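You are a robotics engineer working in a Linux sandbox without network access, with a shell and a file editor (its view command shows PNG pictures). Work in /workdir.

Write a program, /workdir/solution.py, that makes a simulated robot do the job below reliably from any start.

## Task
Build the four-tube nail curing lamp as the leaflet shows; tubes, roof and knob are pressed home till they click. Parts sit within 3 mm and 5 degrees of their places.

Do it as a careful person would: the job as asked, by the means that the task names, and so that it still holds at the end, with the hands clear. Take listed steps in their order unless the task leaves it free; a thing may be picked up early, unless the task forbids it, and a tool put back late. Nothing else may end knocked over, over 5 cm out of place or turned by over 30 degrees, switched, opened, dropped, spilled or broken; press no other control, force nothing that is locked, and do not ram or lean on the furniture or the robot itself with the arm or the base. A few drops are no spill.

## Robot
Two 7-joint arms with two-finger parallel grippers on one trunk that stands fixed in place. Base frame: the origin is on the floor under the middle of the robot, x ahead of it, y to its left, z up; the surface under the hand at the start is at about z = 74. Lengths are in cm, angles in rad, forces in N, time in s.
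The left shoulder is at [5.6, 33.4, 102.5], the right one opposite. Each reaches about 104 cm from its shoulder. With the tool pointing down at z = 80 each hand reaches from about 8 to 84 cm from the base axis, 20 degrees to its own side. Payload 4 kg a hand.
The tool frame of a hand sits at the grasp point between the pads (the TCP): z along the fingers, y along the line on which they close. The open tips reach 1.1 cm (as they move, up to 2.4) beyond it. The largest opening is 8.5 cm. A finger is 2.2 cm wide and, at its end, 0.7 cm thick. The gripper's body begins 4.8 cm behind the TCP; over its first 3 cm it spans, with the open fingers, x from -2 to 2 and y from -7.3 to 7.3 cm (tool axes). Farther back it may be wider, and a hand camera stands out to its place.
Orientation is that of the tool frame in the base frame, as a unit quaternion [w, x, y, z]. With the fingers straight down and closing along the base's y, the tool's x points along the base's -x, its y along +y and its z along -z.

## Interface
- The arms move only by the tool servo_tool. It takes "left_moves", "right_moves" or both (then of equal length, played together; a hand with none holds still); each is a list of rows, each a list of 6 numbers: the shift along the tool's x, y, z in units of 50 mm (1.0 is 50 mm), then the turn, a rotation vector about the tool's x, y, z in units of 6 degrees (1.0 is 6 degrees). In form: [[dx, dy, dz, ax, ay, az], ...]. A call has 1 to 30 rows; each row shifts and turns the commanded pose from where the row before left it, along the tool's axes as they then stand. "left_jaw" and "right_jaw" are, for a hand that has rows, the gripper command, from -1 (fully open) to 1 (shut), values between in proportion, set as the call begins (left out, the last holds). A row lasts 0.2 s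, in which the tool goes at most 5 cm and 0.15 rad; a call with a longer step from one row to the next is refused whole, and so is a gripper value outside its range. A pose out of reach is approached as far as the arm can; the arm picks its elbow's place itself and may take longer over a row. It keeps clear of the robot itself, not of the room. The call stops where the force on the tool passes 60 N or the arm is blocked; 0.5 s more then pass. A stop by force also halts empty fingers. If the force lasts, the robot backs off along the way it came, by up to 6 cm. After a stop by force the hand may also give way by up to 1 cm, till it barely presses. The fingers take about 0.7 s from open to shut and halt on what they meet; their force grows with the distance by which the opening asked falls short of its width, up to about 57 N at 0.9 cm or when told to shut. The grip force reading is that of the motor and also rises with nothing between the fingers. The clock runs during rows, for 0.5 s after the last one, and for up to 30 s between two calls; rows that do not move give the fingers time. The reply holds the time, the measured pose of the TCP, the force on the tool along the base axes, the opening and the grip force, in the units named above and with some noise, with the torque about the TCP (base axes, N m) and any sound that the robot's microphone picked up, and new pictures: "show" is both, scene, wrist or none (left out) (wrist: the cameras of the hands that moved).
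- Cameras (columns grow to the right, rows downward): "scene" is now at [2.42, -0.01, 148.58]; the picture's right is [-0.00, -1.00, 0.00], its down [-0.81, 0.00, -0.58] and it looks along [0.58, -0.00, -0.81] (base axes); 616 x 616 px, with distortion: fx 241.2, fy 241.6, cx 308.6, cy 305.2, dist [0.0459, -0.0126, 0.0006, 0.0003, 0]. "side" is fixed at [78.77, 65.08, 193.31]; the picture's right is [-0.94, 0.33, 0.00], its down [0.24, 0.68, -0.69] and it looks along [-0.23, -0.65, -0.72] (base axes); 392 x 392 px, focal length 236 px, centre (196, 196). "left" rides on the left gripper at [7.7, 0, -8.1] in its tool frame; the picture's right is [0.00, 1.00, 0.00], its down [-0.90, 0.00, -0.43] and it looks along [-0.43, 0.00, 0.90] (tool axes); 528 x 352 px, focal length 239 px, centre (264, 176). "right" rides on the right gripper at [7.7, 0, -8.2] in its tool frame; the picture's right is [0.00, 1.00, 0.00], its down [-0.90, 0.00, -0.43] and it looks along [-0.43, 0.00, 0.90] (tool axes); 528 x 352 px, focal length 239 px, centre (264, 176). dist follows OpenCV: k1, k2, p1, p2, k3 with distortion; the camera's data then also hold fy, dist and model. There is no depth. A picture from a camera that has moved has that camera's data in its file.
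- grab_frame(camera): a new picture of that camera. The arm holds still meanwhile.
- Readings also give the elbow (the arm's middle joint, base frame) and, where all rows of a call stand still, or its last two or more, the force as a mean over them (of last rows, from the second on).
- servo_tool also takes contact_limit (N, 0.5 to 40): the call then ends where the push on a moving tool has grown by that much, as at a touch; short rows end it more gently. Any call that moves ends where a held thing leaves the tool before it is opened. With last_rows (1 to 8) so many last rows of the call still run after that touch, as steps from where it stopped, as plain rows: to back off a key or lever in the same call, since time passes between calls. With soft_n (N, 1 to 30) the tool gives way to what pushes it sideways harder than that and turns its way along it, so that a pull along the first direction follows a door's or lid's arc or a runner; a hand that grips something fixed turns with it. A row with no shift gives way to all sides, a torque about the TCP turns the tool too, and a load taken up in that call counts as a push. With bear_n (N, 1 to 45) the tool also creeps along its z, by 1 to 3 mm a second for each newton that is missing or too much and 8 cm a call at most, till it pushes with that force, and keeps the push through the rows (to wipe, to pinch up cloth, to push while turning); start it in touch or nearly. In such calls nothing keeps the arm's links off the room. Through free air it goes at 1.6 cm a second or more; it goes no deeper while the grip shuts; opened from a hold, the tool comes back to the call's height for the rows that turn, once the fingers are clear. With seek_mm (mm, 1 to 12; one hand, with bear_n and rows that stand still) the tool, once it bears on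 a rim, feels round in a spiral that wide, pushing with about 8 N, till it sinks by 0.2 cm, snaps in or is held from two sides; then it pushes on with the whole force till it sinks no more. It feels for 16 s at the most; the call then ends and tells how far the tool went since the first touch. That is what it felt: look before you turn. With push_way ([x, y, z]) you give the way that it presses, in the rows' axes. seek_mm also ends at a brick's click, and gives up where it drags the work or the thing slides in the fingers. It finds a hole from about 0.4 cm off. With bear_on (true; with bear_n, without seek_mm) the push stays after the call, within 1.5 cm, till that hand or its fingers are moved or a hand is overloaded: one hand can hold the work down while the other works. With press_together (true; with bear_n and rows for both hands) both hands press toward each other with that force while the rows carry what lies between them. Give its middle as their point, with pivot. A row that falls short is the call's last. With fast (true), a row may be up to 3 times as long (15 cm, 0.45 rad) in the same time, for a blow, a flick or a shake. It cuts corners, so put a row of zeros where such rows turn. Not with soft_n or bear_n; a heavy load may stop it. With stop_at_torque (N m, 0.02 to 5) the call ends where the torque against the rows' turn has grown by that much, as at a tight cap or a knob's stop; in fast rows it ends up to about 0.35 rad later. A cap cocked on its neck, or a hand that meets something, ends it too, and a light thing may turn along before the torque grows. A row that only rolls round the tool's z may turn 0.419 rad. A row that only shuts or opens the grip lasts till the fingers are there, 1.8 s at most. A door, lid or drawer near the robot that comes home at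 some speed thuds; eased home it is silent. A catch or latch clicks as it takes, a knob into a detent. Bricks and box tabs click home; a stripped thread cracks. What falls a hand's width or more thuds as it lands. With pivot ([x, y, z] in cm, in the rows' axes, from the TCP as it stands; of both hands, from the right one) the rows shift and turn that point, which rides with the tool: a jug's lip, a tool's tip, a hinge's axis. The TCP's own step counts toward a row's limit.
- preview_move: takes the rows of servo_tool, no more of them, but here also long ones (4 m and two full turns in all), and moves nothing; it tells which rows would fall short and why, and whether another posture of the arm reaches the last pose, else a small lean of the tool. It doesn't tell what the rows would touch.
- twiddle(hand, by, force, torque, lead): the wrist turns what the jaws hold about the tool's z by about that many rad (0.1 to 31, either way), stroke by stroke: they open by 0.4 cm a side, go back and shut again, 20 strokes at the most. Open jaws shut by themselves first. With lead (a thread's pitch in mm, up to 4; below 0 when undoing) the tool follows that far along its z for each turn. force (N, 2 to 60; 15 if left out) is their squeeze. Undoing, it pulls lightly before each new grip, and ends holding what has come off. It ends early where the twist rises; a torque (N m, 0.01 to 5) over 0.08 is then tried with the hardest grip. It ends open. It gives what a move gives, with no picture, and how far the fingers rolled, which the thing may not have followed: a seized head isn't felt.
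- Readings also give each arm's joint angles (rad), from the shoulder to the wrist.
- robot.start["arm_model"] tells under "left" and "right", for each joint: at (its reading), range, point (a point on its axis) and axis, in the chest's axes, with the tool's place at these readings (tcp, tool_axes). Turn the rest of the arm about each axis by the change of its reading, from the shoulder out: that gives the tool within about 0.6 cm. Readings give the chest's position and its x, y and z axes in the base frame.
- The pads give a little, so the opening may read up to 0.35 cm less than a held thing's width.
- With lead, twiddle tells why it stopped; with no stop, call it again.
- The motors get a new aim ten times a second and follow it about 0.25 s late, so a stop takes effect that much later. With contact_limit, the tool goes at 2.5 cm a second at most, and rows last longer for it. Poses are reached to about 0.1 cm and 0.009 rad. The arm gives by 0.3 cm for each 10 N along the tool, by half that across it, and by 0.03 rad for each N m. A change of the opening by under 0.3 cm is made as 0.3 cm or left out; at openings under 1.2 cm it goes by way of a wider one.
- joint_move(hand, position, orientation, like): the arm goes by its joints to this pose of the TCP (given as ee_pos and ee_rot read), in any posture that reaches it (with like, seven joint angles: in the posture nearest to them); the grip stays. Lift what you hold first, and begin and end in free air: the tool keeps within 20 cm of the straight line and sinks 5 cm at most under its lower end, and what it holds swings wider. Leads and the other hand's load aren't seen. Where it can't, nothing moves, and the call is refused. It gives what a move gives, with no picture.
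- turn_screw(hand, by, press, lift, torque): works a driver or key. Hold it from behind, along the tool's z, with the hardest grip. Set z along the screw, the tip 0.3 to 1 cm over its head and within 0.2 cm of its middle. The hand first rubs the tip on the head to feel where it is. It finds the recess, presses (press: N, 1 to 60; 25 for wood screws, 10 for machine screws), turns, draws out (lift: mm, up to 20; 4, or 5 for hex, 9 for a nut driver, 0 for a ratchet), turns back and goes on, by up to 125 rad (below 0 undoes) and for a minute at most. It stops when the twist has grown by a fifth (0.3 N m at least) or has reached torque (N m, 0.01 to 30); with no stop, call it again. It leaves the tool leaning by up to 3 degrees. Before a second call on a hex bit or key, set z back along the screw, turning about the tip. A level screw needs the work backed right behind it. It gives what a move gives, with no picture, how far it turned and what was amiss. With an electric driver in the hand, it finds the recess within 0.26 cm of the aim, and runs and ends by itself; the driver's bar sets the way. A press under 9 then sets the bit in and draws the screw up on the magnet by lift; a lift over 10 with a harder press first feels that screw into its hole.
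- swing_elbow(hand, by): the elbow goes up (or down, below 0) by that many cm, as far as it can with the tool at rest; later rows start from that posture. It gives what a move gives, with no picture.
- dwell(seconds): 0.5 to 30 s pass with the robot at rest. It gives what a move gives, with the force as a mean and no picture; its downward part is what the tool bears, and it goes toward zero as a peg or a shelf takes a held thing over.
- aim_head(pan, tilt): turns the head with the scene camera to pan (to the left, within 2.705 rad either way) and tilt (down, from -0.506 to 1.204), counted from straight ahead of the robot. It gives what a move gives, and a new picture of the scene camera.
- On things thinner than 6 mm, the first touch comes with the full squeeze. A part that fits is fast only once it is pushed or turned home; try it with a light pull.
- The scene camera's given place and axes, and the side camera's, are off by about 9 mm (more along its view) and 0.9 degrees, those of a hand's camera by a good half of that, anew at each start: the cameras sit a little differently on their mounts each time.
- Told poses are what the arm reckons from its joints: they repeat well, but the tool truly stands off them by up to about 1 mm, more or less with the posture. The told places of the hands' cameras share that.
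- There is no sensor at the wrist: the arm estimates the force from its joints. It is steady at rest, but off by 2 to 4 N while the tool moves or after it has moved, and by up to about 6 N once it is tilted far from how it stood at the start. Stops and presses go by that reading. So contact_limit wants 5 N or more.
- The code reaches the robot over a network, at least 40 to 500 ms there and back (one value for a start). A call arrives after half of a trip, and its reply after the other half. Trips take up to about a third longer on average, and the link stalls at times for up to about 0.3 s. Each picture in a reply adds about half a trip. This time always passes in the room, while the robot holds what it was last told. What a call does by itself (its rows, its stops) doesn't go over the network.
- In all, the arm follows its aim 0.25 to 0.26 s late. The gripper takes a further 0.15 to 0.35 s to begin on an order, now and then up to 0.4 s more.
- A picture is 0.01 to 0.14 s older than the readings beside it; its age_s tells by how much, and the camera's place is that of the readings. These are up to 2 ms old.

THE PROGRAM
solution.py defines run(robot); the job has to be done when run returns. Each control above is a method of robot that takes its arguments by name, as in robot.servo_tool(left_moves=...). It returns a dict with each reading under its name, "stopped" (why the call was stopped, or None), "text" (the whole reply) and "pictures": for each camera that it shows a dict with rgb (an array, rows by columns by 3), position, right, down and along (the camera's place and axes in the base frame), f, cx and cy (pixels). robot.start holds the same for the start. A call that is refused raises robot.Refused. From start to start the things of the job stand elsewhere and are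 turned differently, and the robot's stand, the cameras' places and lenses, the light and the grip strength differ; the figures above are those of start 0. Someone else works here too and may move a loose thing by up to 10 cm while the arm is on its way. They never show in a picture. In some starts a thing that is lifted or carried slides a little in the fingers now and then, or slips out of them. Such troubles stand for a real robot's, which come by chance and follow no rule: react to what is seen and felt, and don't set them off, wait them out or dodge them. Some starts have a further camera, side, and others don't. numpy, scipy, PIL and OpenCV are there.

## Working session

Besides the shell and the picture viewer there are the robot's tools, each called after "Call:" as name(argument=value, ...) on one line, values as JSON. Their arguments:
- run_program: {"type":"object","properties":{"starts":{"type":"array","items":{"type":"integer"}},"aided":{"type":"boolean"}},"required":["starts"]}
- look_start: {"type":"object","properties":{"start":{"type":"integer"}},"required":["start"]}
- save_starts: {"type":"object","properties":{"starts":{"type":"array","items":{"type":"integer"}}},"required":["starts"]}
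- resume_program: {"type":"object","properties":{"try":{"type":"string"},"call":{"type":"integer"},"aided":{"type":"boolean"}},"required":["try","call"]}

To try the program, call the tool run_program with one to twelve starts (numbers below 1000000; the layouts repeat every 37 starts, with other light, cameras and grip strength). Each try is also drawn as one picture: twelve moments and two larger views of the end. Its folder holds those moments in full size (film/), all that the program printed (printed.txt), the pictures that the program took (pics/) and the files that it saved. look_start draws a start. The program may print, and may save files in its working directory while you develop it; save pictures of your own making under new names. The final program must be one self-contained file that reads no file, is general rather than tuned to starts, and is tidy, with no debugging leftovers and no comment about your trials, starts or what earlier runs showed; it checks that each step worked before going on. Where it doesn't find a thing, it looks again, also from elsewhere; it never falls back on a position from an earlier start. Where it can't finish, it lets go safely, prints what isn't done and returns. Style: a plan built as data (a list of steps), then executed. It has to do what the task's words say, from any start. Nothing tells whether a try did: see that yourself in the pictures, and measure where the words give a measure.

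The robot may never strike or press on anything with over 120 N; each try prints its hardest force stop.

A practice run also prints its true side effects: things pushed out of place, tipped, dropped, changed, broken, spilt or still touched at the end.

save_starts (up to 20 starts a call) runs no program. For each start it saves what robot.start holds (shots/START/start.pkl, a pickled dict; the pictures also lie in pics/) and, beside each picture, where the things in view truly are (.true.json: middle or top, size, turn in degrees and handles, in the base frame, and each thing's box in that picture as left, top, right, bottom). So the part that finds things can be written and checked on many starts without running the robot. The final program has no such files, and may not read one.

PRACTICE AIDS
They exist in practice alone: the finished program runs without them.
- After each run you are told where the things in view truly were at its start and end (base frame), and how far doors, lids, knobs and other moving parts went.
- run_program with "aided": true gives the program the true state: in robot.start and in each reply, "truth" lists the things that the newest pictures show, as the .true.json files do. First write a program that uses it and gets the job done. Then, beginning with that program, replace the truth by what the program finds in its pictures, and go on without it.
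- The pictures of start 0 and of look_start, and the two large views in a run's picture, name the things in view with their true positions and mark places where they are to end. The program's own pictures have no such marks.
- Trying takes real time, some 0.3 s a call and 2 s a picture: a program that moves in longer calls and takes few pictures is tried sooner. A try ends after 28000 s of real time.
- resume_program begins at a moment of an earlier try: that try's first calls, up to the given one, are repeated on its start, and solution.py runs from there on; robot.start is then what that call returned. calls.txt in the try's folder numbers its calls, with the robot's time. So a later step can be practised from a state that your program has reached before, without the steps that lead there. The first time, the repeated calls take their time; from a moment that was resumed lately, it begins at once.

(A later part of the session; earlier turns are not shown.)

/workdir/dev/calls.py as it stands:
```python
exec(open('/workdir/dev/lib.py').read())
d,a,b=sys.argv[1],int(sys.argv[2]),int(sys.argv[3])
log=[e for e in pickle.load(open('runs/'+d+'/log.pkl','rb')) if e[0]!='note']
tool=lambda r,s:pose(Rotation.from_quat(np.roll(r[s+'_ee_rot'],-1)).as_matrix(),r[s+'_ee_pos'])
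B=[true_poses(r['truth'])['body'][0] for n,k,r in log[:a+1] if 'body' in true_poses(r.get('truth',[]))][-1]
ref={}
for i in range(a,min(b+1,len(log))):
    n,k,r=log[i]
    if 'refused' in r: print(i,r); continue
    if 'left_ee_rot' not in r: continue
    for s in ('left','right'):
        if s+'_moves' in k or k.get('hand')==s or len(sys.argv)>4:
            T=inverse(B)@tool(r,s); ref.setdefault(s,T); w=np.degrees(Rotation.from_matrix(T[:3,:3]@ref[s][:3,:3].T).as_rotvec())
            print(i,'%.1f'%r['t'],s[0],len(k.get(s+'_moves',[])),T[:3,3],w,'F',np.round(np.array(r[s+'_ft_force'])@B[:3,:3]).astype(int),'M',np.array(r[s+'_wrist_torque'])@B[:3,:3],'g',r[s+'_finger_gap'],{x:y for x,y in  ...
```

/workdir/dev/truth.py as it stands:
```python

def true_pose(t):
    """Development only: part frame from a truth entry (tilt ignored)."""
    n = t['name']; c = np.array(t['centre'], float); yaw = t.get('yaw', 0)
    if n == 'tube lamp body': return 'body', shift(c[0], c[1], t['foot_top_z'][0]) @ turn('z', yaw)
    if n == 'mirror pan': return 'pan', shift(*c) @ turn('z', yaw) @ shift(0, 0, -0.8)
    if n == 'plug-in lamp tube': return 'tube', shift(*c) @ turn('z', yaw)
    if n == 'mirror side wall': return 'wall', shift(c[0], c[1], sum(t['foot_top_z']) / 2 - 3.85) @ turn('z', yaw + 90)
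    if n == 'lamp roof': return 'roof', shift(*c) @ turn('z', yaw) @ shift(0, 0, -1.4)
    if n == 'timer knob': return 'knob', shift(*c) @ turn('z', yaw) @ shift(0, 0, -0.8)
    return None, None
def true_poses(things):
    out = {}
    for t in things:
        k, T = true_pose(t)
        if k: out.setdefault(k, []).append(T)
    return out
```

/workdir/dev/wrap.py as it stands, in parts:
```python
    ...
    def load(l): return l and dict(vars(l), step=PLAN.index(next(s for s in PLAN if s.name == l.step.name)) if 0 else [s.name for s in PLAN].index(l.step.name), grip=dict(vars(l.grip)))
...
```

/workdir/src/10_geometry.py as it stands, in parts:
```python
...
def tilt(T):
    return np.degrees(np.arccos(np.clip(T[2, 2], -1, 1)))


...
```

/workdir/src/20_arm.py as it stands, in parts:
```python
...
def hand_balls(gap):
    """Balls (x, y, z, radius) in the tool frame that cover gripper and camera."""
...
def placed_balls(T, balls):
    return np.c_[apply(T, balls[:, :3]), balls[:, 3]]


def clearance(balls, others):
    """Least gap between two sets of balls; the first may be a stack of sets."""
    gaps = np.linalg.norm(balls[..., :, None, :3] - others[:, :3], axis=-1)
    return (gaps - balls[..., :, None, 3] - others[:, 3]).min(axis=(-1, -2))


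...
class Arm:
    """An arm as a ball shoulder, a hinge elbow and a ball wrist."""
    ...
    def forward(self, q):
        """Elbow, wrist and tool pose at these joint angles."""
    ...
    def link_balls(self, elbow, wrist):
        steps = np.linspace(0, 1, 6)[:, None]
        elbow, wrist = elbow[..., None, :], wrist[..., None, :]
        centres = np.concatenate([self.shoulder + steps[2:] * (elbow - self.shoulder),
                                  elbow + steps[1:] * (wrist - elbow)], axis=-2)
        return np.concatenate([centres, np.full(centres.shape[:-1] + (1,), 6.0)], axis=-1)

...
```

View /workdir/start0/pics/000_scene.png

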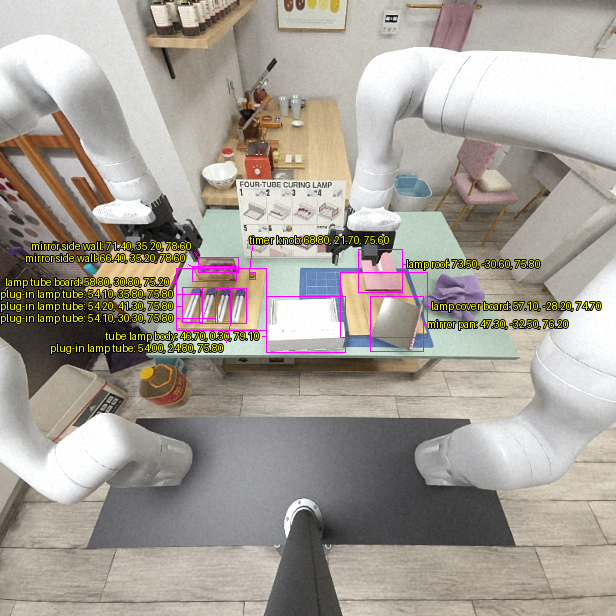

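```bash
cd /workdir && cat runs/019_start4/out.txt | tail -50; ls runs/019_start4; ls pics | head -50
```

```text
 40  91.3 pan down [ 0.02 -0.62  0.10] [-2.50  1.40  0.10] 
 42  93.5 pan in [-0.06 -0.03  0.14] [-2.20  0.20 -1.90] 
 43  94.9 released [-2.10  1.00 -0.30] [-0.04 -0.01  0.04][ 0.10  0.10 -0.12] 
 47 100.6 track body sup 0.90 n224 ERR [-0.00  0.03 -0.03] 0.0
 48 101.5 align sup 0.90 n350 ERR [ 0.02  0.00 -0.04] -0.1
 48 101.5 inspect pan sup 0.77 n405 [ 0.08 -0.04  0.04][-0.59  0.01  0.12] ERR [ 0.08 -0.02  0.01] 0.1
 48 101.5 ===== lower left tube 
 48 101.5 route right 1 4.0 1.5 
 50 110.1 route left 1 13.7 1.4 
 54 116.9 recognise tube sup 0.81 n85 ERR [-0.00  0.10 -0.06] -0.3
 56 119.8 recognise tube sup 0.77 n88 ERR [-0.02  0.10 -0.05] -0.3
 56 119.8 part tube [ 53.80  27.00  75.75] h-90.1 t0.0 ERR [-0.00  0.10 -0.05] -0.1
 60 126.6 route left 1 28.0 0.9 
 64 132.3 track body sup 0.79 n151 ERR [ 0.01 -0.02 -0.03] 0.0
 64 132.3   firm tube sup 0.74 n90 ERR [ 0.00 -0.02 -0.02] -0.0
 64 132.3   slid tube sup 0.79 n88 [ 0.10 -0.01 -0.12][-0.00  0.32 -0.03] ERR [-0.00 -0.15  0.08] -0.1
 65 135.1 route right 1 6.6 1.5 
 69 144.4 hold [-2.20 -2.80 33.90] [ 0.45 -0.02 -0.22][ 0.54  1.62 -0.05] 
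 71 147.6 track body sup 0.53 n90 ERR [-0.27 -0.14  0.07] -0.8
 71 147.6   firm tube sup 0.61 n90 ERR [ 0.00  0.05 -0.04] -0.1
 71 147.6   slid tube sup 0.80 n90 [-0.14  0.00 -0.09][ 0.01  0.26  0.05] ERR [ 0.01  0.15  0.08] -0.1
 74 152.4 poke [ 0.00  0.00  0.00] [-0.02 -0.72  0.01] [-1.40 -3.90 -0.50] stopped in row 4 (left hand): the force on the tool changed by as much as was asked; the commanded pose now lies on the row's line, as far along as the tool got None 
 77 156.8 poke [ 0.00  0.00 -0.25] [ 0.02 -0.75 -0.24] [-1.30 -4.10  1.90] None None 
 81 162.2 poke [ 0.00  0.00  0.25] [-0.03  0.02  0.29] [-2.10 -5.00  3.90] None None 
 82 164.2 press 18 [-0.02  0.20  0.48] [ -7.70 -18.00  10.10] None None 
 83 166.2 press 26 [-0.01  0.30  0.61] [ -9.90 -25.60  12.60] None None 
 84 168.3 press 35 [-0.27  1.57  0.25] [ -6.80 -18.40   7.10] None None 
 85 170.3 press 45 [-0.76  3.27  0.17] [-15.90 -28.40   9.00] None snap 
 87 173.0 released [-4.00 -5.10 -0.30] [ 0.19  0.25  0.27][-0.42  0.51  0.87] 
 90 177.3 route right 1 6.9 1.5 
 94 185.4 track body sup 0.30 n298 ERR [ 1.45 -1.43  0.02] 9.5
 94 185.4 inspect tube sup 0.33 n92 [-0.59  0.09  0.03][ 0.11  0.01 -0.10] ERR [ 1.28 -2.82 -0.00] 8.9
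 94 185.4 ===== lower right tube 
 94 185.4 route left 1 30.9 1.9 
 95 192.4 route right 1 20.4 3.4 
 99 206.8 recognise tube sup 0.94 n85 ERR [ 0.02  0.06 -0.01] 0.1
101 209.2 recognise tube sup 0.86 n87 ERR [ 0.01  0.05  0.00] 0.1
101 209.2 part tube [ 53.76  10.48  75.81] h-89.9 t0.1 ERR [ 0.02  0.06  0.01] 0.1
105 215.3 route right 1 20.3 0.8 
109 220.6 track body sup 0.26 n162 ERR [ 1.36 -1.64 -0.02] 8.7
Traceback (most recent call last):
  File "solution.py", line 1573, in run
    try: _job(robot)
         ~~~~^^^^^^^
  File "solution.py", line 1507, in run
    bring(bench, hand)
    ~~~~~^^^^^^^^^^^^^
  File "solution.py", line 1367, in bring
    raise Trouble("the lamp's body is not where it was seen")
<run_path>.Trouble: the lamp's body is not where it was seen
calls.txt
film
film.png
log.pkl
out.txt
pics
printed.txt
solution.py
a.png
b.png
m.png
```

```bash
cd /workdir && ls runs/019_start4/pics runs/019_start4/film; cat dev/mont.py; python dev/calls.py 019_start4 66 87 all
```

```text
runs/019_start4/film:
00_0s.png
01_21s.png
02_35s.png
03_56s.png
04_72s.png
05_85s.png
06_101s.png
07_116s.png
08_140s.png
09_166s.png
10_185s.png
11_221s.png

runs/019_start4/pics:
000_left.json
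000_left.png
000_right.json
000_right.png
000_scene.json
000_scene.png
000_side.json
000_side.png
002_right.json
002_right.png
004_right.json
004_right.png
007_left.json
007_left.png
010_left.json
010_left.png
014_left.json
014_left.png
017_left.json
017_left.png
021_right.json
021_right.png
024_right.json
024_right.png
030_right.json
030_right.png
032_right.json
032_right.png
046_right.json
046_right.png
047_left.json
047_left.png
050_right.json
050_right.png
051_left.json
051_left.png
062_right.json
062_right.png
063_left.json
063_left.png
072_left.json
072_left.png
074_left.json
074_left.png
084_left.json
084_left.png
092_left.json
092_left.png
119_left.json
119_left.png
126_right.json
126_right.png
128_right.json
128_right.png
137_right.json
137_right.png
import cv2,sys,numpy as np
# mont.py out scale cols files...
out,sc,cols=sys.argv[1],float(sys.argv[2]),int(sys.argv[3])
ims=[]
for f in sys.argv[4:]:
    rot=f.endswith('@'); f=f.rstrip('@')
    a=cv2.imread(f)
    if rot: a=a[::-1,::-1].copy()
    a=cv2.resize(a,None,fx=sc,fy=sc,interpolation=cv2.INTER_CUBIC if sc>1 else cv2.INTER_AREA)
    cv2.putText(a,f.split('/')[-1][:-4] if 'shots' not in f else f.split('/')[1],(3,14),0,0.5,(0,0,255),1)
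    ims.append(a)
H=max(a.shape[0] for a in ims);W=max(a.shape[1] for a in ims)
rows=(len(ims)+cols-1)//cols
M=np.zeros((rows*H,cols*W,3),np.uint8)
for i,a in enumerate(ims): M[i//cols*H:i//cols*H+a.shape[0],i%cols*W:i%cols*W+a.shape[1]]=a
cv2.imwrite(out,M)
66 139.6 l 0 [-8.11  0.46 14.84] [ 0.00  0.00  0.00] F [ 1  0  1] M [-0.17 -0.06 -0.21] g 3.2   
66 139.6 r 0 [  0.27   8.88  16.58] [ 0.00  0.00  0.00] F [-1  1  0] M [-0.17 -0.26  0.05] g 0.0   
67 140.8 l 0 [-8.10  0.46 14.85] [ 0.00  0.00  0.00] F [ 1  0  1] M [-0.16 -0.09 -0.20] g 3.2   
67 140.8 r 3 [  0.31   8.81  12.63] [-0.11  0.11 -0.01] F [-2  0  0] M [-0.18 -0.40  0.05] g 0.0   
68 142.6 l 0 [-8.10  0.46 14.85] [ 0.00  0.00  0.00] F [ 0  0  1] M [-0.17 -0.07 -0.13] g 3.2 {'contact_limit': 6} stopped in row 6 (right hand): the force on the tool changed 
68 142.6 r 6 [  0.34   8.86  11.79] [-0.11  0.11 -0.01] F [-2 -1 -1] M [-0.10 -0.50  0.05] g 0.0 {'contact_limit': 6} stopped in row 6 (right hand): the force on the tool changed 
69 144.4 l 0 [-8.11  0.41 14.93] [ 0.00  0.00  0.00] F [ 0  0  1] M [-0.17 -0.06 -0.14] g 3.2 {'bear_n': 35}  
69 144.4 r 6 [  0.34   9.34  11.74] [ 1.51  0.34 -0.02] F [ 3 -2 34] M [-0.01 -0.53  0.02] g 0.0 {'bear_n': 35}  
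70 146.8 l 5 [-8.21  0.43  6.80] [ 0.00  0.00  0.00] F [-1 -1  2] M [-0.14 -0.13 -0.13] g 3.2   
70 146.8 r 0 [  0.34   9.33  11.74] [ 1.62  0.32 -0.15] F [ 3 -2 34] M [-0.00 -0.54 -0.01] g 0.0   
71 147.6 l 1 [-8.19  0.43  6.81] [ 0.00  0.00  0.00] F [ 0 -1  2] M [-0.14 -0.11 -0.12] g 3.2   
71 147.6 r 0 [  0.34   9.33  11.74] [ 1.62  0.32 -0.15] F [ 3 -2 34] M [-0.00 -0.54  0.00] g 0.0   
72 149.2 l 3 [-8.18  0.90  6.68] [ 0.70  0.24 -0.07] F [-1 -2  2] M [ 0.12 -0.15 -0.18] g 3.2   
72 149.2 r 0 [  0.34   9.33  11.74] [ 1.62  0.32 -0.15] F [ 3 -2 34] M [-0.02 -0.54 -0.02] g 0.0   
73 150.9 l 5 [-8.14  1.80  6.70] [ 0.58  0.11  0.02] F [-1 -3  1] M [ 0.28 -0.33 -0.13] g 3.2   
73 150.9 r 0 [  0.34   9.33  11.74] [ 1.62  0.32 -0.15] F [ 3 -2 34] M [-0.01 -0.53 -0.03] g 0.0   
74 152.4 l 7 [-8.09  1.88  6.75] [ 0.58  0.13 -0.09] F [-1 -4  0] M [ 0.16 -0.40 -0.25] g 3.2 {'contact_limit': 6} stopped in row 4 (left hand): the force on the tool changed  
74 152.4 r 0 [  0.33   9.44  11.70] [ 1.63 -0.11  0.13] F [  1   0  34] M [-0.10 -0.63 -0.02] g 0.0 {'contact_limit': 6} stopped in row 4 (left hand): the force on the tool changed  
75 153.4 l 2 [-8.13  1.25  6.67] [ 0.70  0.11  0.02] F [-1 -1  0] M [ 0.09 -0.11 -0.15] g 3.2   
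75 153.4 r 0 [  0.33   9.38  11.72] [ 1.51 -0.12  0.03] F [ 1 -1 34] M [-0.13 -0.66 -0.01] g 0.0   
76 155.2 l 2 [-8.09  1.13  6.50] [ 0.70  0.13 -0.09] F [-1 -1  0] M [ 0.14 -0.22 -0.20] g 3.2   
76 155.2 r 0 [  0.33   9.38  11.72] [ 1.52 -0.11  0.14] F [ 1 -1 34] M [-0.13 -0.66  0.00] g 0.0   
77 156.8 l 5 [-8.06  1.85  6.49] [ 0.47  0.11  0.02] F [-1 -4  2] M [-0.00 -0.29 -0.04] g 3.2   
77 156.8 r 0 [  0.31   9.43  11.71] [ 1.63 -0.11  0.13] F [ 1 -1 34] M [ 0.02 -0.63 -0.03] g 0.0   
78 158.0 l 3 [-8.11  1.12  6.51] [ 0.58  0.11  0.02] F [-1  0  1] M [-0.04 -0.22 -0.20] g 3.2   
78 158.0 r 0 [  0.33   9.39  11.74] [ 1.52 -0.11  0.14] F [ 1 -2 34] M [ 0.01 -0.64 -0.04] g 0.0   
79 159.0 l 2 [-8.07  1.17  6.99] [ 0.58  0.11  0.02] F [-1 -1  1] M [ 0.03 -0.12 -0.16] g 3.2   
79 159.0 r 0 [  0.32   9.39  11.74] [ 1.52 -0.11  0.14] F [ 1 -2 34] M [-0.01 -0.65 -0.01] g 0.0   
80 160.6 l 5 [-8.09  2.06  6.98] [ 0.58  0.11  0.02] F [ 0 -2  2] M [ 0.03 -0.06 -0.13] g 3.2   
80 160.6 r 0 [  0.32   9.39  11.74] [ 1.52 -0.11  0.14] F [ 1 -2 34] M [-0.00 -0.66 -0.03] g 0.0   
81 162.2 l 5 [-8.11  2.62  7.03] [ 0.58  0.11  0.02] F [-2 -5  4] M [ 0.19 -0.26 -0.10] g 3.2 {'contact_limit': 6}  
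81 162.2 r 0 [  0.32   9.40  11.74] [ 1.52 -0.11  0.14] F [ 1 -2 34] M [ 0.02 -0.62 -0.03] g 0.0 {'contact_limit': 6}  
82 164.2 l 7 [-8.10  2.82  7.16] [-0.23 -0.21 -0.15] F [ -8 -18  10] M [-0.01 -0.58 -0.01] g 3.2 {'bear_n': 18}  
82 164.2 r 0 [  0.32   9.66  11.68] [ 2.20  0.12  0.07] F [-1  2 34] M [ 0.22 -0.70 -0.06] g 0.0 {'bear_n': 18}  
83 166.2 l 7 [-8.09  2.94  7.24] [-0.92  0.00  0.00] F [-10 -26  13] M [-0.40 -0.61 -0.10] g 3.2 {'bear_n': 26}  
83 166.2 r 0 [  0.33   9.78  11.67] [ 2.43  0.10 -0.06] F [  0   3  34] M [ 0.40 -0.64 -0.10] g 0.0 {'bear_n': 26}  
84 168.3 l 7 [-8.32  4.20  6.91] [-0.45  0.74 -0.22] F [ -7 -18   7] M [-0.18  0.04 -0.11] g 3.2 {'bear_n': 35}  
84 168.3 r 0 [  0.40   9.72  11.75] [ 2.28  0.07 -0.39] F [  1   3  39] M [ 0.03 -0.71 -0.19] g 0.0 {'bear_n': 35}  
85 170.3 l 7 [-8.66  5.91  6.78] [-1.15  1.08 -2.14] F [-16 -28   9] M [-0.40 -0.11 -1.20] g 3.43 {'bear_n': 45}  snap
85 170.3 r 0 [  0.53  10.26  11.71] [ 3.31  0.05 -0.58] F [  0  12  34] M [ 0.44 -0.94 -0.23] g 0.0 {'bear_n': 45}  snap
86 171.5 l 3 [-8.66  5.90  6.77] [-0.57  1.19 -2.12] F [-8 -5  4] M [-0.64  0.20 -1.34] g 3.43   
86 171.5 r 0 [  0.53  10.26  11.71] [ 3.21  0.06 -0.45] F [  0  11  35] M [ 0.42 -0.92 -0.17] g 0.0   
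87 173.0 l 2 [-8.34  5.83  6.65] [-0.11  0.57 -0.60] F [-4 -5  0] M [-0.34  0.06 -0.36] g 4.33   
87 173.0 r 0 [  0.53  10.26  11.71] [ 3.09  0.06 -0.45] F [  0  11  35] M [ 0.38 -0.92 -0.19] g 0.0   
```

View /workdir/runs/019_start4/film.png

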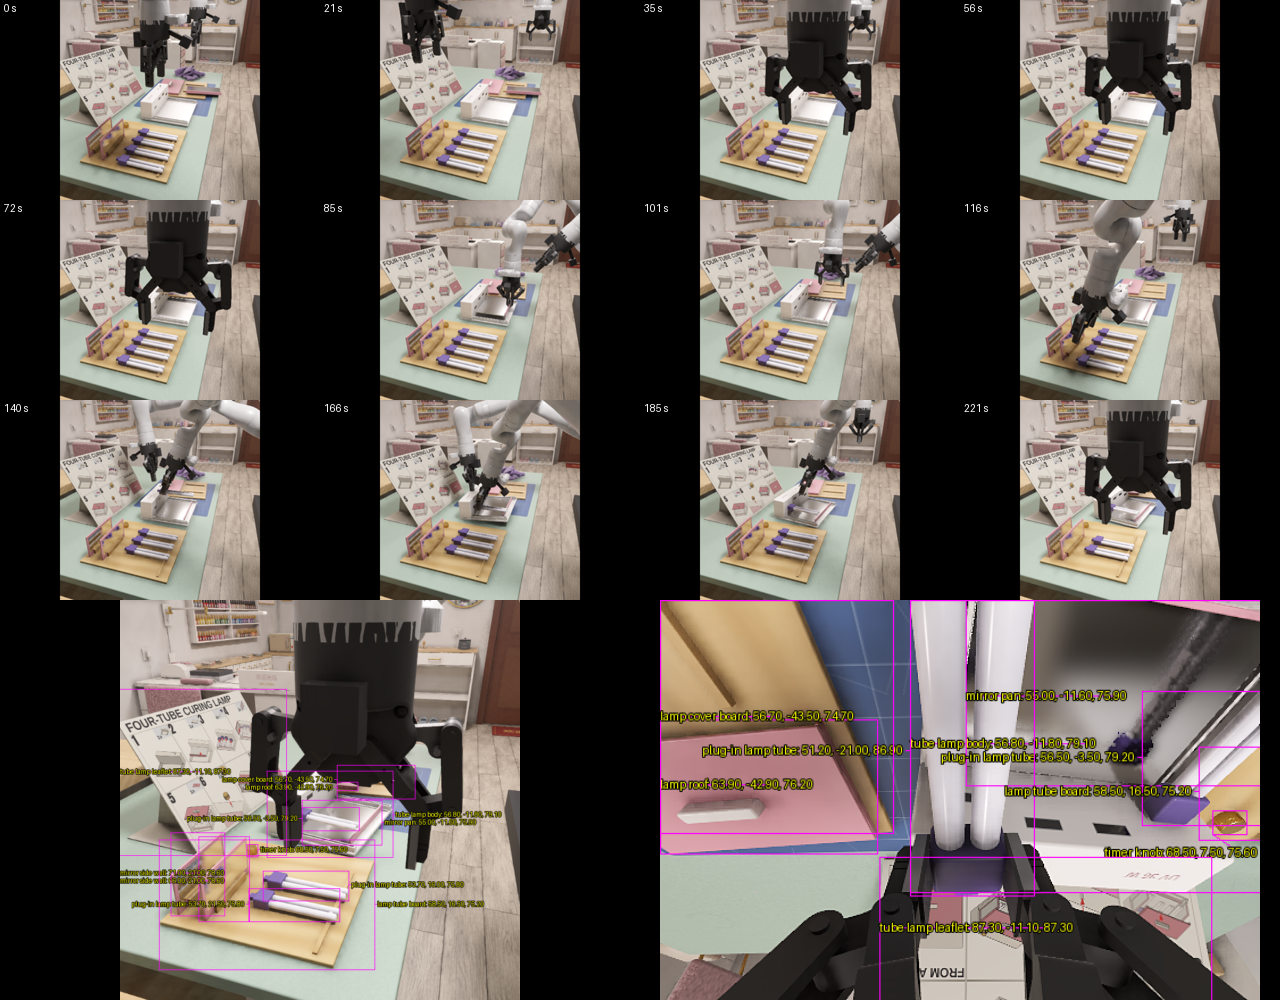

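```bash
cd /workdir && cat > dev/t_ref.py <<'EOF'
exec(open('/workdir/dev/lib.py').read())
for d in sorted(glob.glob('runs/01[6-9]*')):
    log=[e for e in pickle.load(open(d+'/log.pkl','rb')) if e[0]!='note']
    st=log[0][2]; last=st
    for i,(n,k,r) in enumerate(log):
        if n=='joint_move':
            s=k['hand']; arm=Arm(st['arm_model'][s],np.array(st['chest position']))
            q0=np.array(last[s+'_joint angles']); q1=np.array(k['like'])
            P=np.array([arm.forward(q0+t*(q1-q0))[2][:3,3] for t in np.linspace(0,1,21)])
            line=P[0]+np.linspace(0,1,101)[:,None]*(P[-1]-P[0])
            dev=np.linalg.norm(P[:,None]-line,axis=-1).min(1).max(); sag=min(P[0,2],P[-1,2])-P[:,2].min()
            if 'refused' in r or dev>14 or sag>3.5 or np.abs(q1-q0).max()>3.4:
                print(d,i,'dev %.1f sag %.1f dq'%(dev,sag),q1-q0,r.get('refused','')[:150], '' if 'refused' in r else 'dt %.1f'%(r['t']-last['t']))
        if 'left_ee_pos' in r: last=r
print(st['arm_model']['left']['range'], arm.upper, arm.fore, arm.palm, arm.shoulder)
EOF
python dev/t_ref.py; cat dev/layouts.py; cat dev/plan_all.py
```

```text
runs/016_start111 7 dev 7.5 sag 6.6 dq [-1.54 -0.05 -2.55  0.07  0.75  0.02  5.25]  dt 16.2
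runs/016_start111 18 dev 0.0 sag 0.0 dq [ 0.03 -0.02  0.02  0.01 -0.02  0.00 -4.72]  dt 14.7
runs/016_start111 26 dev 0.0 sag 0.0 dq [ 0.02 -0.02  0.01  0.03 -0.01 -0.01 -4.73]  dt 14.7
runs/016_start114 7 dev 7.0 sag 5.1 dq [-1.54 -0.12 -2.39  0.14  0.78  0.06  5.42]  dt 16.4
runs/016_start114 18 dev 1.7 sag 1.1 dq [-0.26  0.16  0.12 -0.37 -0.69  0.23 -4.00]  dt 12.4
runs/016_start114 26 dev 1.6 sag 1.2 dq [-0.28  0.14  0.09 -0.32 -0.67  0.18 -4.04]  dt 12.5
runs/017_start134 18 dev 1.3 sag 0.9 dq [-0.32  0.02  0.01 -0.05 -0.57 -0.05 -4.43]  dt 13.9
runs/017_start145 7 dev 6.2 sag 6.0 dq [-1.95  0.05 -2.72  0.07  0.68 -0.06  5.51]  dt 16.5
runs/018_start2 7 dev 20.8 sag 0.0 dq [-3.31  1.16 -2.69  0.09 -0.42 -0.32  0.46]  dt 9.1
runs/018_start2 42 dev 4.7 sag 4.5 dq [-0.66  0.55 -1.00  0.58  0.66 -0.38  4.85]  dt 15.1
runs/018_start2 43 dev 10.6 sag 5.4 dq [ 2.62 -0.59  1.20 -0.13  0.04  0.24 -1.66]  dt 7.5
runs/018_start2 76 dev 11.0 sag 0.0 dq [ 1.70  0.64  0.54 -0.78  0.22  0.08 -4.90]  dt 14.8
runs/019_start14 49 dev 5.5 sag 0.7 dq [-0.19  0.10 -0.31  0.16  1.52 -0.22  3.57]  dt 11.0
runs/019_start14 60 dev 3.2 sag 0.7 dq [ 0.92  0.20  0.51 -0.64 -0.78  0.22 -4.66] it found no way there; nothing moved 
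runs/019_start2 5 dev 20.8 sag 0.0 dq [-3.31  1.16 -2.69  0.09 -0.42 -0.32  0.46]  dt 9.2
runs/019_start4 96 dev 12.5 sag 0.0 dq [ 1.97  0.55  0.81 -0.59  0.40 -0.27  3.48]  dt 10.8
runs/019_start7 30 dev 9.2 sag 1.0 dq [ 2.15  0.32  1.05 -1.19  0.23  0.70  2.34] it found no way there; nothing moved 
[[-3.05433, 3.05433], [-2.19911, 2.19911], [-3.05433, 3.05433], [0.03491, 2.53073], [-3.05433, 3.05433], [-2.04204, 2.04204], [-3.05433, 3.05433]] 42.073201439565295 31.43745930547867 30.950051768160804 [  5.98 -33.00 102.50]
import pickle,json,glob,numpy as np
def layout(n):
    T={}
    for f in sorted(glob.glob(f'shots/{n}/pics/*.true.json')):
        j=json.load(open(f))
        for t in (j if isinstance(j,list) else j['things']):
            T.setdefault(t['name'],{})[tuple(t['centre'])]=t
    return {k:list(v.values()) for k,v in T.items()}
if __name__=='__main__':
    print(json.dumps(layout(2))[:1500])
    for n in range(37):
        s=pickle.load(open(f'shots/{n}/start.pkl','rb')); L=layout(n)
        f=lambda k:' '.join('%5.1f %5.1f %4.1f %4.0f %2.0f'%(*t['centre'],t['yaw'],t['tilt']) for t in L.get(k,[]))
        print('%2d'%n,'B',f('tube lamp body'),'|TB',f('lamp tube board')[:22],'|P',f('mirror pan'),'|R',f('lamp roof'),'|',np.round(s['left_joint angles'],1).tolist(),np.round(s['right_joint angles'],1).tolist())
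import sys,glob,pickle,time; sys.path.insert(0,'dev')
exec(''.join(open(f).read() for f in sorted(glob.glob('src/[1-5]*.py'))+['dev/truth.py']))
from layouts import layout
class Rb: pass
for n in (map(int,sys.argv[1:]) if sys.argv[1:] else range(37)):
    rb=Rb(); rb.start=pickle.load(open(f'shots/{n}/start.pkl','rb')); rd=dict(rb.start)
    L,R=Hand(rb,'left',rd),Hand(rb,'right',rd); L.other,R.other=R,L
    W=true_poses([t for v in layout(n).values() for t in v]); body=W['body'][0]
    out=[]; t0=time.time()
    for st in PLAN:
        c=[]
        for i,p in enumerate(W.get(st.kind,[])):
            try: c.append((choose([L,R],st,p,body),i))
            except Trouble: pass
            if st.kind=='tube' and c: break
        if not c: out.append(st.kind[0]+':NONE' if W.get(st.kind) else '?'); continue
        ch,i=min(c,key=lambda a:a[0].cost); W[st.kind].pop(i)
        lean=np.degrees(np.arcsin(ch.grip.tool[2,0]))
        out.append('%s:%s%.0f%s=%.1f'%(st.kind[0],ch.hand.name[0],-lean,'/%d'%ch.grip.twist if ch.grip.twist else '',ch.cost)+('h%.0f'%(180-tilt(ch.hold)) if ch.hold is not None else ''))
    print(n,'%.0f'%heading(body[:,0]),' '.join(out),'%.0fs'%(time.time()-t0),flush=True)
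```

```bash
cd /workdir && cat > dev/t_ref.py <<'EOF'
exec(open('/workdir/dev/lib.py').read())
for d in sorted(glob.glob('runs/01[1-9]*')):
    if not os.path.exists(d+'/log.pkl'): continue
    log=[e for e in pickle.load(open(d+'/log.pkl','rb')) if e[0]!='note']
    st=log[0][2]; last=st
    if 'arm_model' not in st: continue
    for i,(n,k,r) in enumerate(log):
        if n=='joint_move' and k.get('like'):
            s=k['hand']; o='left' if s=='right' else 'right'; arm,oa=(Arm(st['arm_model'][x],np.array(st['chest position'])) for x in (s,o))
            q0=np.array(last[s+'_joint angles']); q1=np.array(k['like'])
            F=[arm.forward(q0+t*(q1-q0)) for t in np.linspace(0,1,21)]
            e,w,T=oa.forward(np.array(last[o+'_joint angles'])); ob=np.r_[oa.link_balls(e,w),placed_balls(T,hand_balls(8.5))]
            gap=min(clearance(np.r_[arm.link_balls(e,w),placed_balls(T,hand_balls(8.5))],ob) for e,w,T in F)
            tl=[180-tilt(T) for e,w,T in F]
            if 0.2<last[s+'_finger_gap']<3.3 or 'refused' in r:
                print(d,i,s,'g %.1f'%last[s+'_finger_gap'],'gap %.0f tilt %.0f %.0f %.0f'%(gap,tl[0],max(tl),tl[-1]),q1-q0,r.get('refused','')[:150], '' if 'refused' in r else 'dt %.1f'%(r['t']-last['t']))
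            if 'refused' in r: print(q0,q1,F[0][2][:3,3],F[-1][2][:3,3],k,[ (n,r.get('text','')[-300:]) for n,k,r in log[i-1:i]])
        if 'left_ee_pos' in r: last=r
EOF
python dev/t_ref.py
```

```text
runs/011_start2 4 left g 2.1 gap 51 tilt 0 35 0 [-2.68  1.51 -1.82 -0.17 -0.44 -0.61 -4.01]  dt 12.4
runs/012_start2 4 left g 2.1 gap 51 tilt 0 35 0 [-2.68  1.51 -1.82 -0.17 -0.44 -0.61 -4.01]  dt 12.4
runs/012_start2 16 left g 0.4 gap 49 tilt 0 1 0 [ 0.33 -0.19 -0.17  0.37  0.02 -0.14  0.99]  dt 3.6
runs/012_start2 48 left g 2.2 gap 49 tilt 1 1 0 [-0.27  0.28  0.19 -0.54 -0.00  0.21 -0.98]  dt 3.6
runs/012_start2 60 left g 0.4 gap 27 tilt 0 0 0 [ 0.85 -0.04  0.04  0.06 -0.04 -0.03  0.73]  dt 3.0
runs/012_start2 87 left g 2.2 gap 28 tilt 0 7 0 [-2.02 -0.52 -0.83  0.67 -0.01 -0.00 -1.27]  dt 6.2
runs/012_start2 102 right g 1.4 gap 33 tilt 0 0 0 [ 0.61  0.03  0.00 -0.07  0.00  0.04 -0.68]  dt 2.8
runs/012_start2 150 left g 2.1 gap 34 tilt 0 0 0 [ 0.53  0.12  0.06 -0.32 -0.03  0.17 -0.12]  dt 2.2
runs/014_start4 4 left g 2.2 gap 54 tilt 0 2 0 [ 0.22  0.37  0.31 -0.44  0.01  0.00 -4.54]  dt 13.8
runs/014_start4 12 left g 0.4 gap 35 tilt 0 0 0 [ 0.37 -0.08 -0.10  0.18  0.05 -0.07  1.07]  dt 3.9
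runs/015_start4 4 left g 2.2 gap 54 tilt 0 2 0 [ 0.22  0.37  0.31 -0.44  0.01  0.00 -4.54]  dt 13.8
runs/015_start4 12 left g 0.4 gap 35 tilt 0 0 0 [ 0.38 -0.08 -0.08  0.17  0.03 -0.06  1.08]  dt 3.9
runs/018_start2 40 right g 0.4 gap 32 tilt 0 1 0 [ 1.08  0.25  0.40 -0.56 -0.06  0.22 -0.59]  dt 3.6
runs/018_start2 72 left g 3.2 gap 45 tilt 19 20 20 [ 1.05 -0.08  0.32 -0.07  0.01  0.11 -0.76]  dt 3.5
runs/019_start14 30 right g 0.4 gap 31 tilt 0 0 0 [ 0.85  0.11  0.06 -0.23 -0.00  0.11  1.19]  dt 4.2
runs/019_start14 60 left g 3.2 gap 35 tilt 20 20 20 [ 0.92  0.20  0.51 -0.64 -0.78  0.22 -4.66] it found no way there; nothing moved 
[-0.61  0.60 -0.98  1.82  0.87  0.77  2.33] [ 0.30  0.80 -0.47  1.18  0.08  0.99 -2.33] [ 58.44  31.91  92.16] [57.52 -7.08 92.79] {'hand': 'left', 'position': [57.5226522131134, -7.081949556517728, 92.78878539376275], 'orientation': [0.13014667131110697, 0.6545788162220413, 0.7356478501669179, -0.11580439475590612], 'like': [0.3030841803409462, 0.796523859928173, -0.4712345936718911, 1.1762016483301878, 0.08397789523034531, 0.988437473997431, -2.330548950045765]} [('servo_tool', "8.53\nright_gripper_force: 0.0\nright_joint angles: [-1.344, 0.286, -1.201, 1.742, 0.272, 1.302, 0.607]\nright_elbow: [7.61, -44.19, 143.0]\nleft joints allow a turn about the tool's z of: [1.047, -6.283]\nchest position: [-0.0, 0.0, 102.48]\nchest axes: [[1.0, 0.0, 0.0], [0.0, 1.0, 0.0], [0.0, 0.0, 1.0]]")]
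runs/019_start2 30 right g 0.4 gap 28 tilt 0 1 0 [ 1.08  0.25  0.41 -0.57 -0.07  0.22 -0.58]  dt 4.4
runs/019_start2 61 left g 3.2 gap 44 tilt 20 20 20 [ 1.05 -0.08  0.31 -0.08  0.00  0.13 -0.76]  dt 3.5
runs/019_start2 95 left g 3.2 gap 27 tilt 25 25 25 [ 1.43  0.11  0.52 -0.51 -0.22  0.37 -0.57]  dt 4.4
runs/019_start4 30 right g 0.4 gap 42 tilt 4 4 0 [ 0.75  0.11  0.16 -0.22  0.07  0.09  0.85]  dt 3.4
runs/019_start4 62 left g 3.2 gap 29 tilt 20 20 20 [ 0.95  0.10  0.41 -0.43 -0.19  0.22 -0.32]  dt 3.2
runs/019_start4 107 right g 3.2 gap 21 tilt 20 20 20 [-0.79 -0.36 -0.24  0.78  0.10 -0.42  0.18]  dt 2.7
runs/019_start7 30 right g 0.4 gap 40 tilt 19 19 15 [ 2.15  0.32  1.05 -1.19  0.23  0.70  2.34] it found no way there; nothing moved 
[-1.83  0.53 -1.49  2.19  0.31  0.81 -1.50] [ 0.31  0.86 -0.44  1.01  0.54  1.52  0.83] [ 33.38 -45.49  92.62] [ 59.63 -11.58  93.12] {'hand': 'right', 'position': [59.62557356656705, -11.577923498477524, 93.11709861280184], 'orientation': [0.09138234462011753, 0.7059785643993851, 0.6962226235004456, -0.09229080250203812], 'like': [0.3130603387159945, 0.8553127562893746, -0.4441223966182242, 1.0065381292104976, 0.536745820540692, 1.516237606724531, 0.8340884625904557]} [('servo_tool', "ripper_force: 42.8\nright_joint angles: [-1.834, 0.532, -1.492, 2.192, 0.311, 0.815, -1.504]\nright_elbow: [-0.48, -52.79, 139.1]\nright joints allow a turn about the tool's z of: [2.269, -5.76]\nchest position: [-0.02, -0.01, 102.5]\nchest axes: [[1.0, 0.0, 0.0], [0.0, 1.0, 0.0001], [0.0, -0.0001, 1.0]]")]
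```

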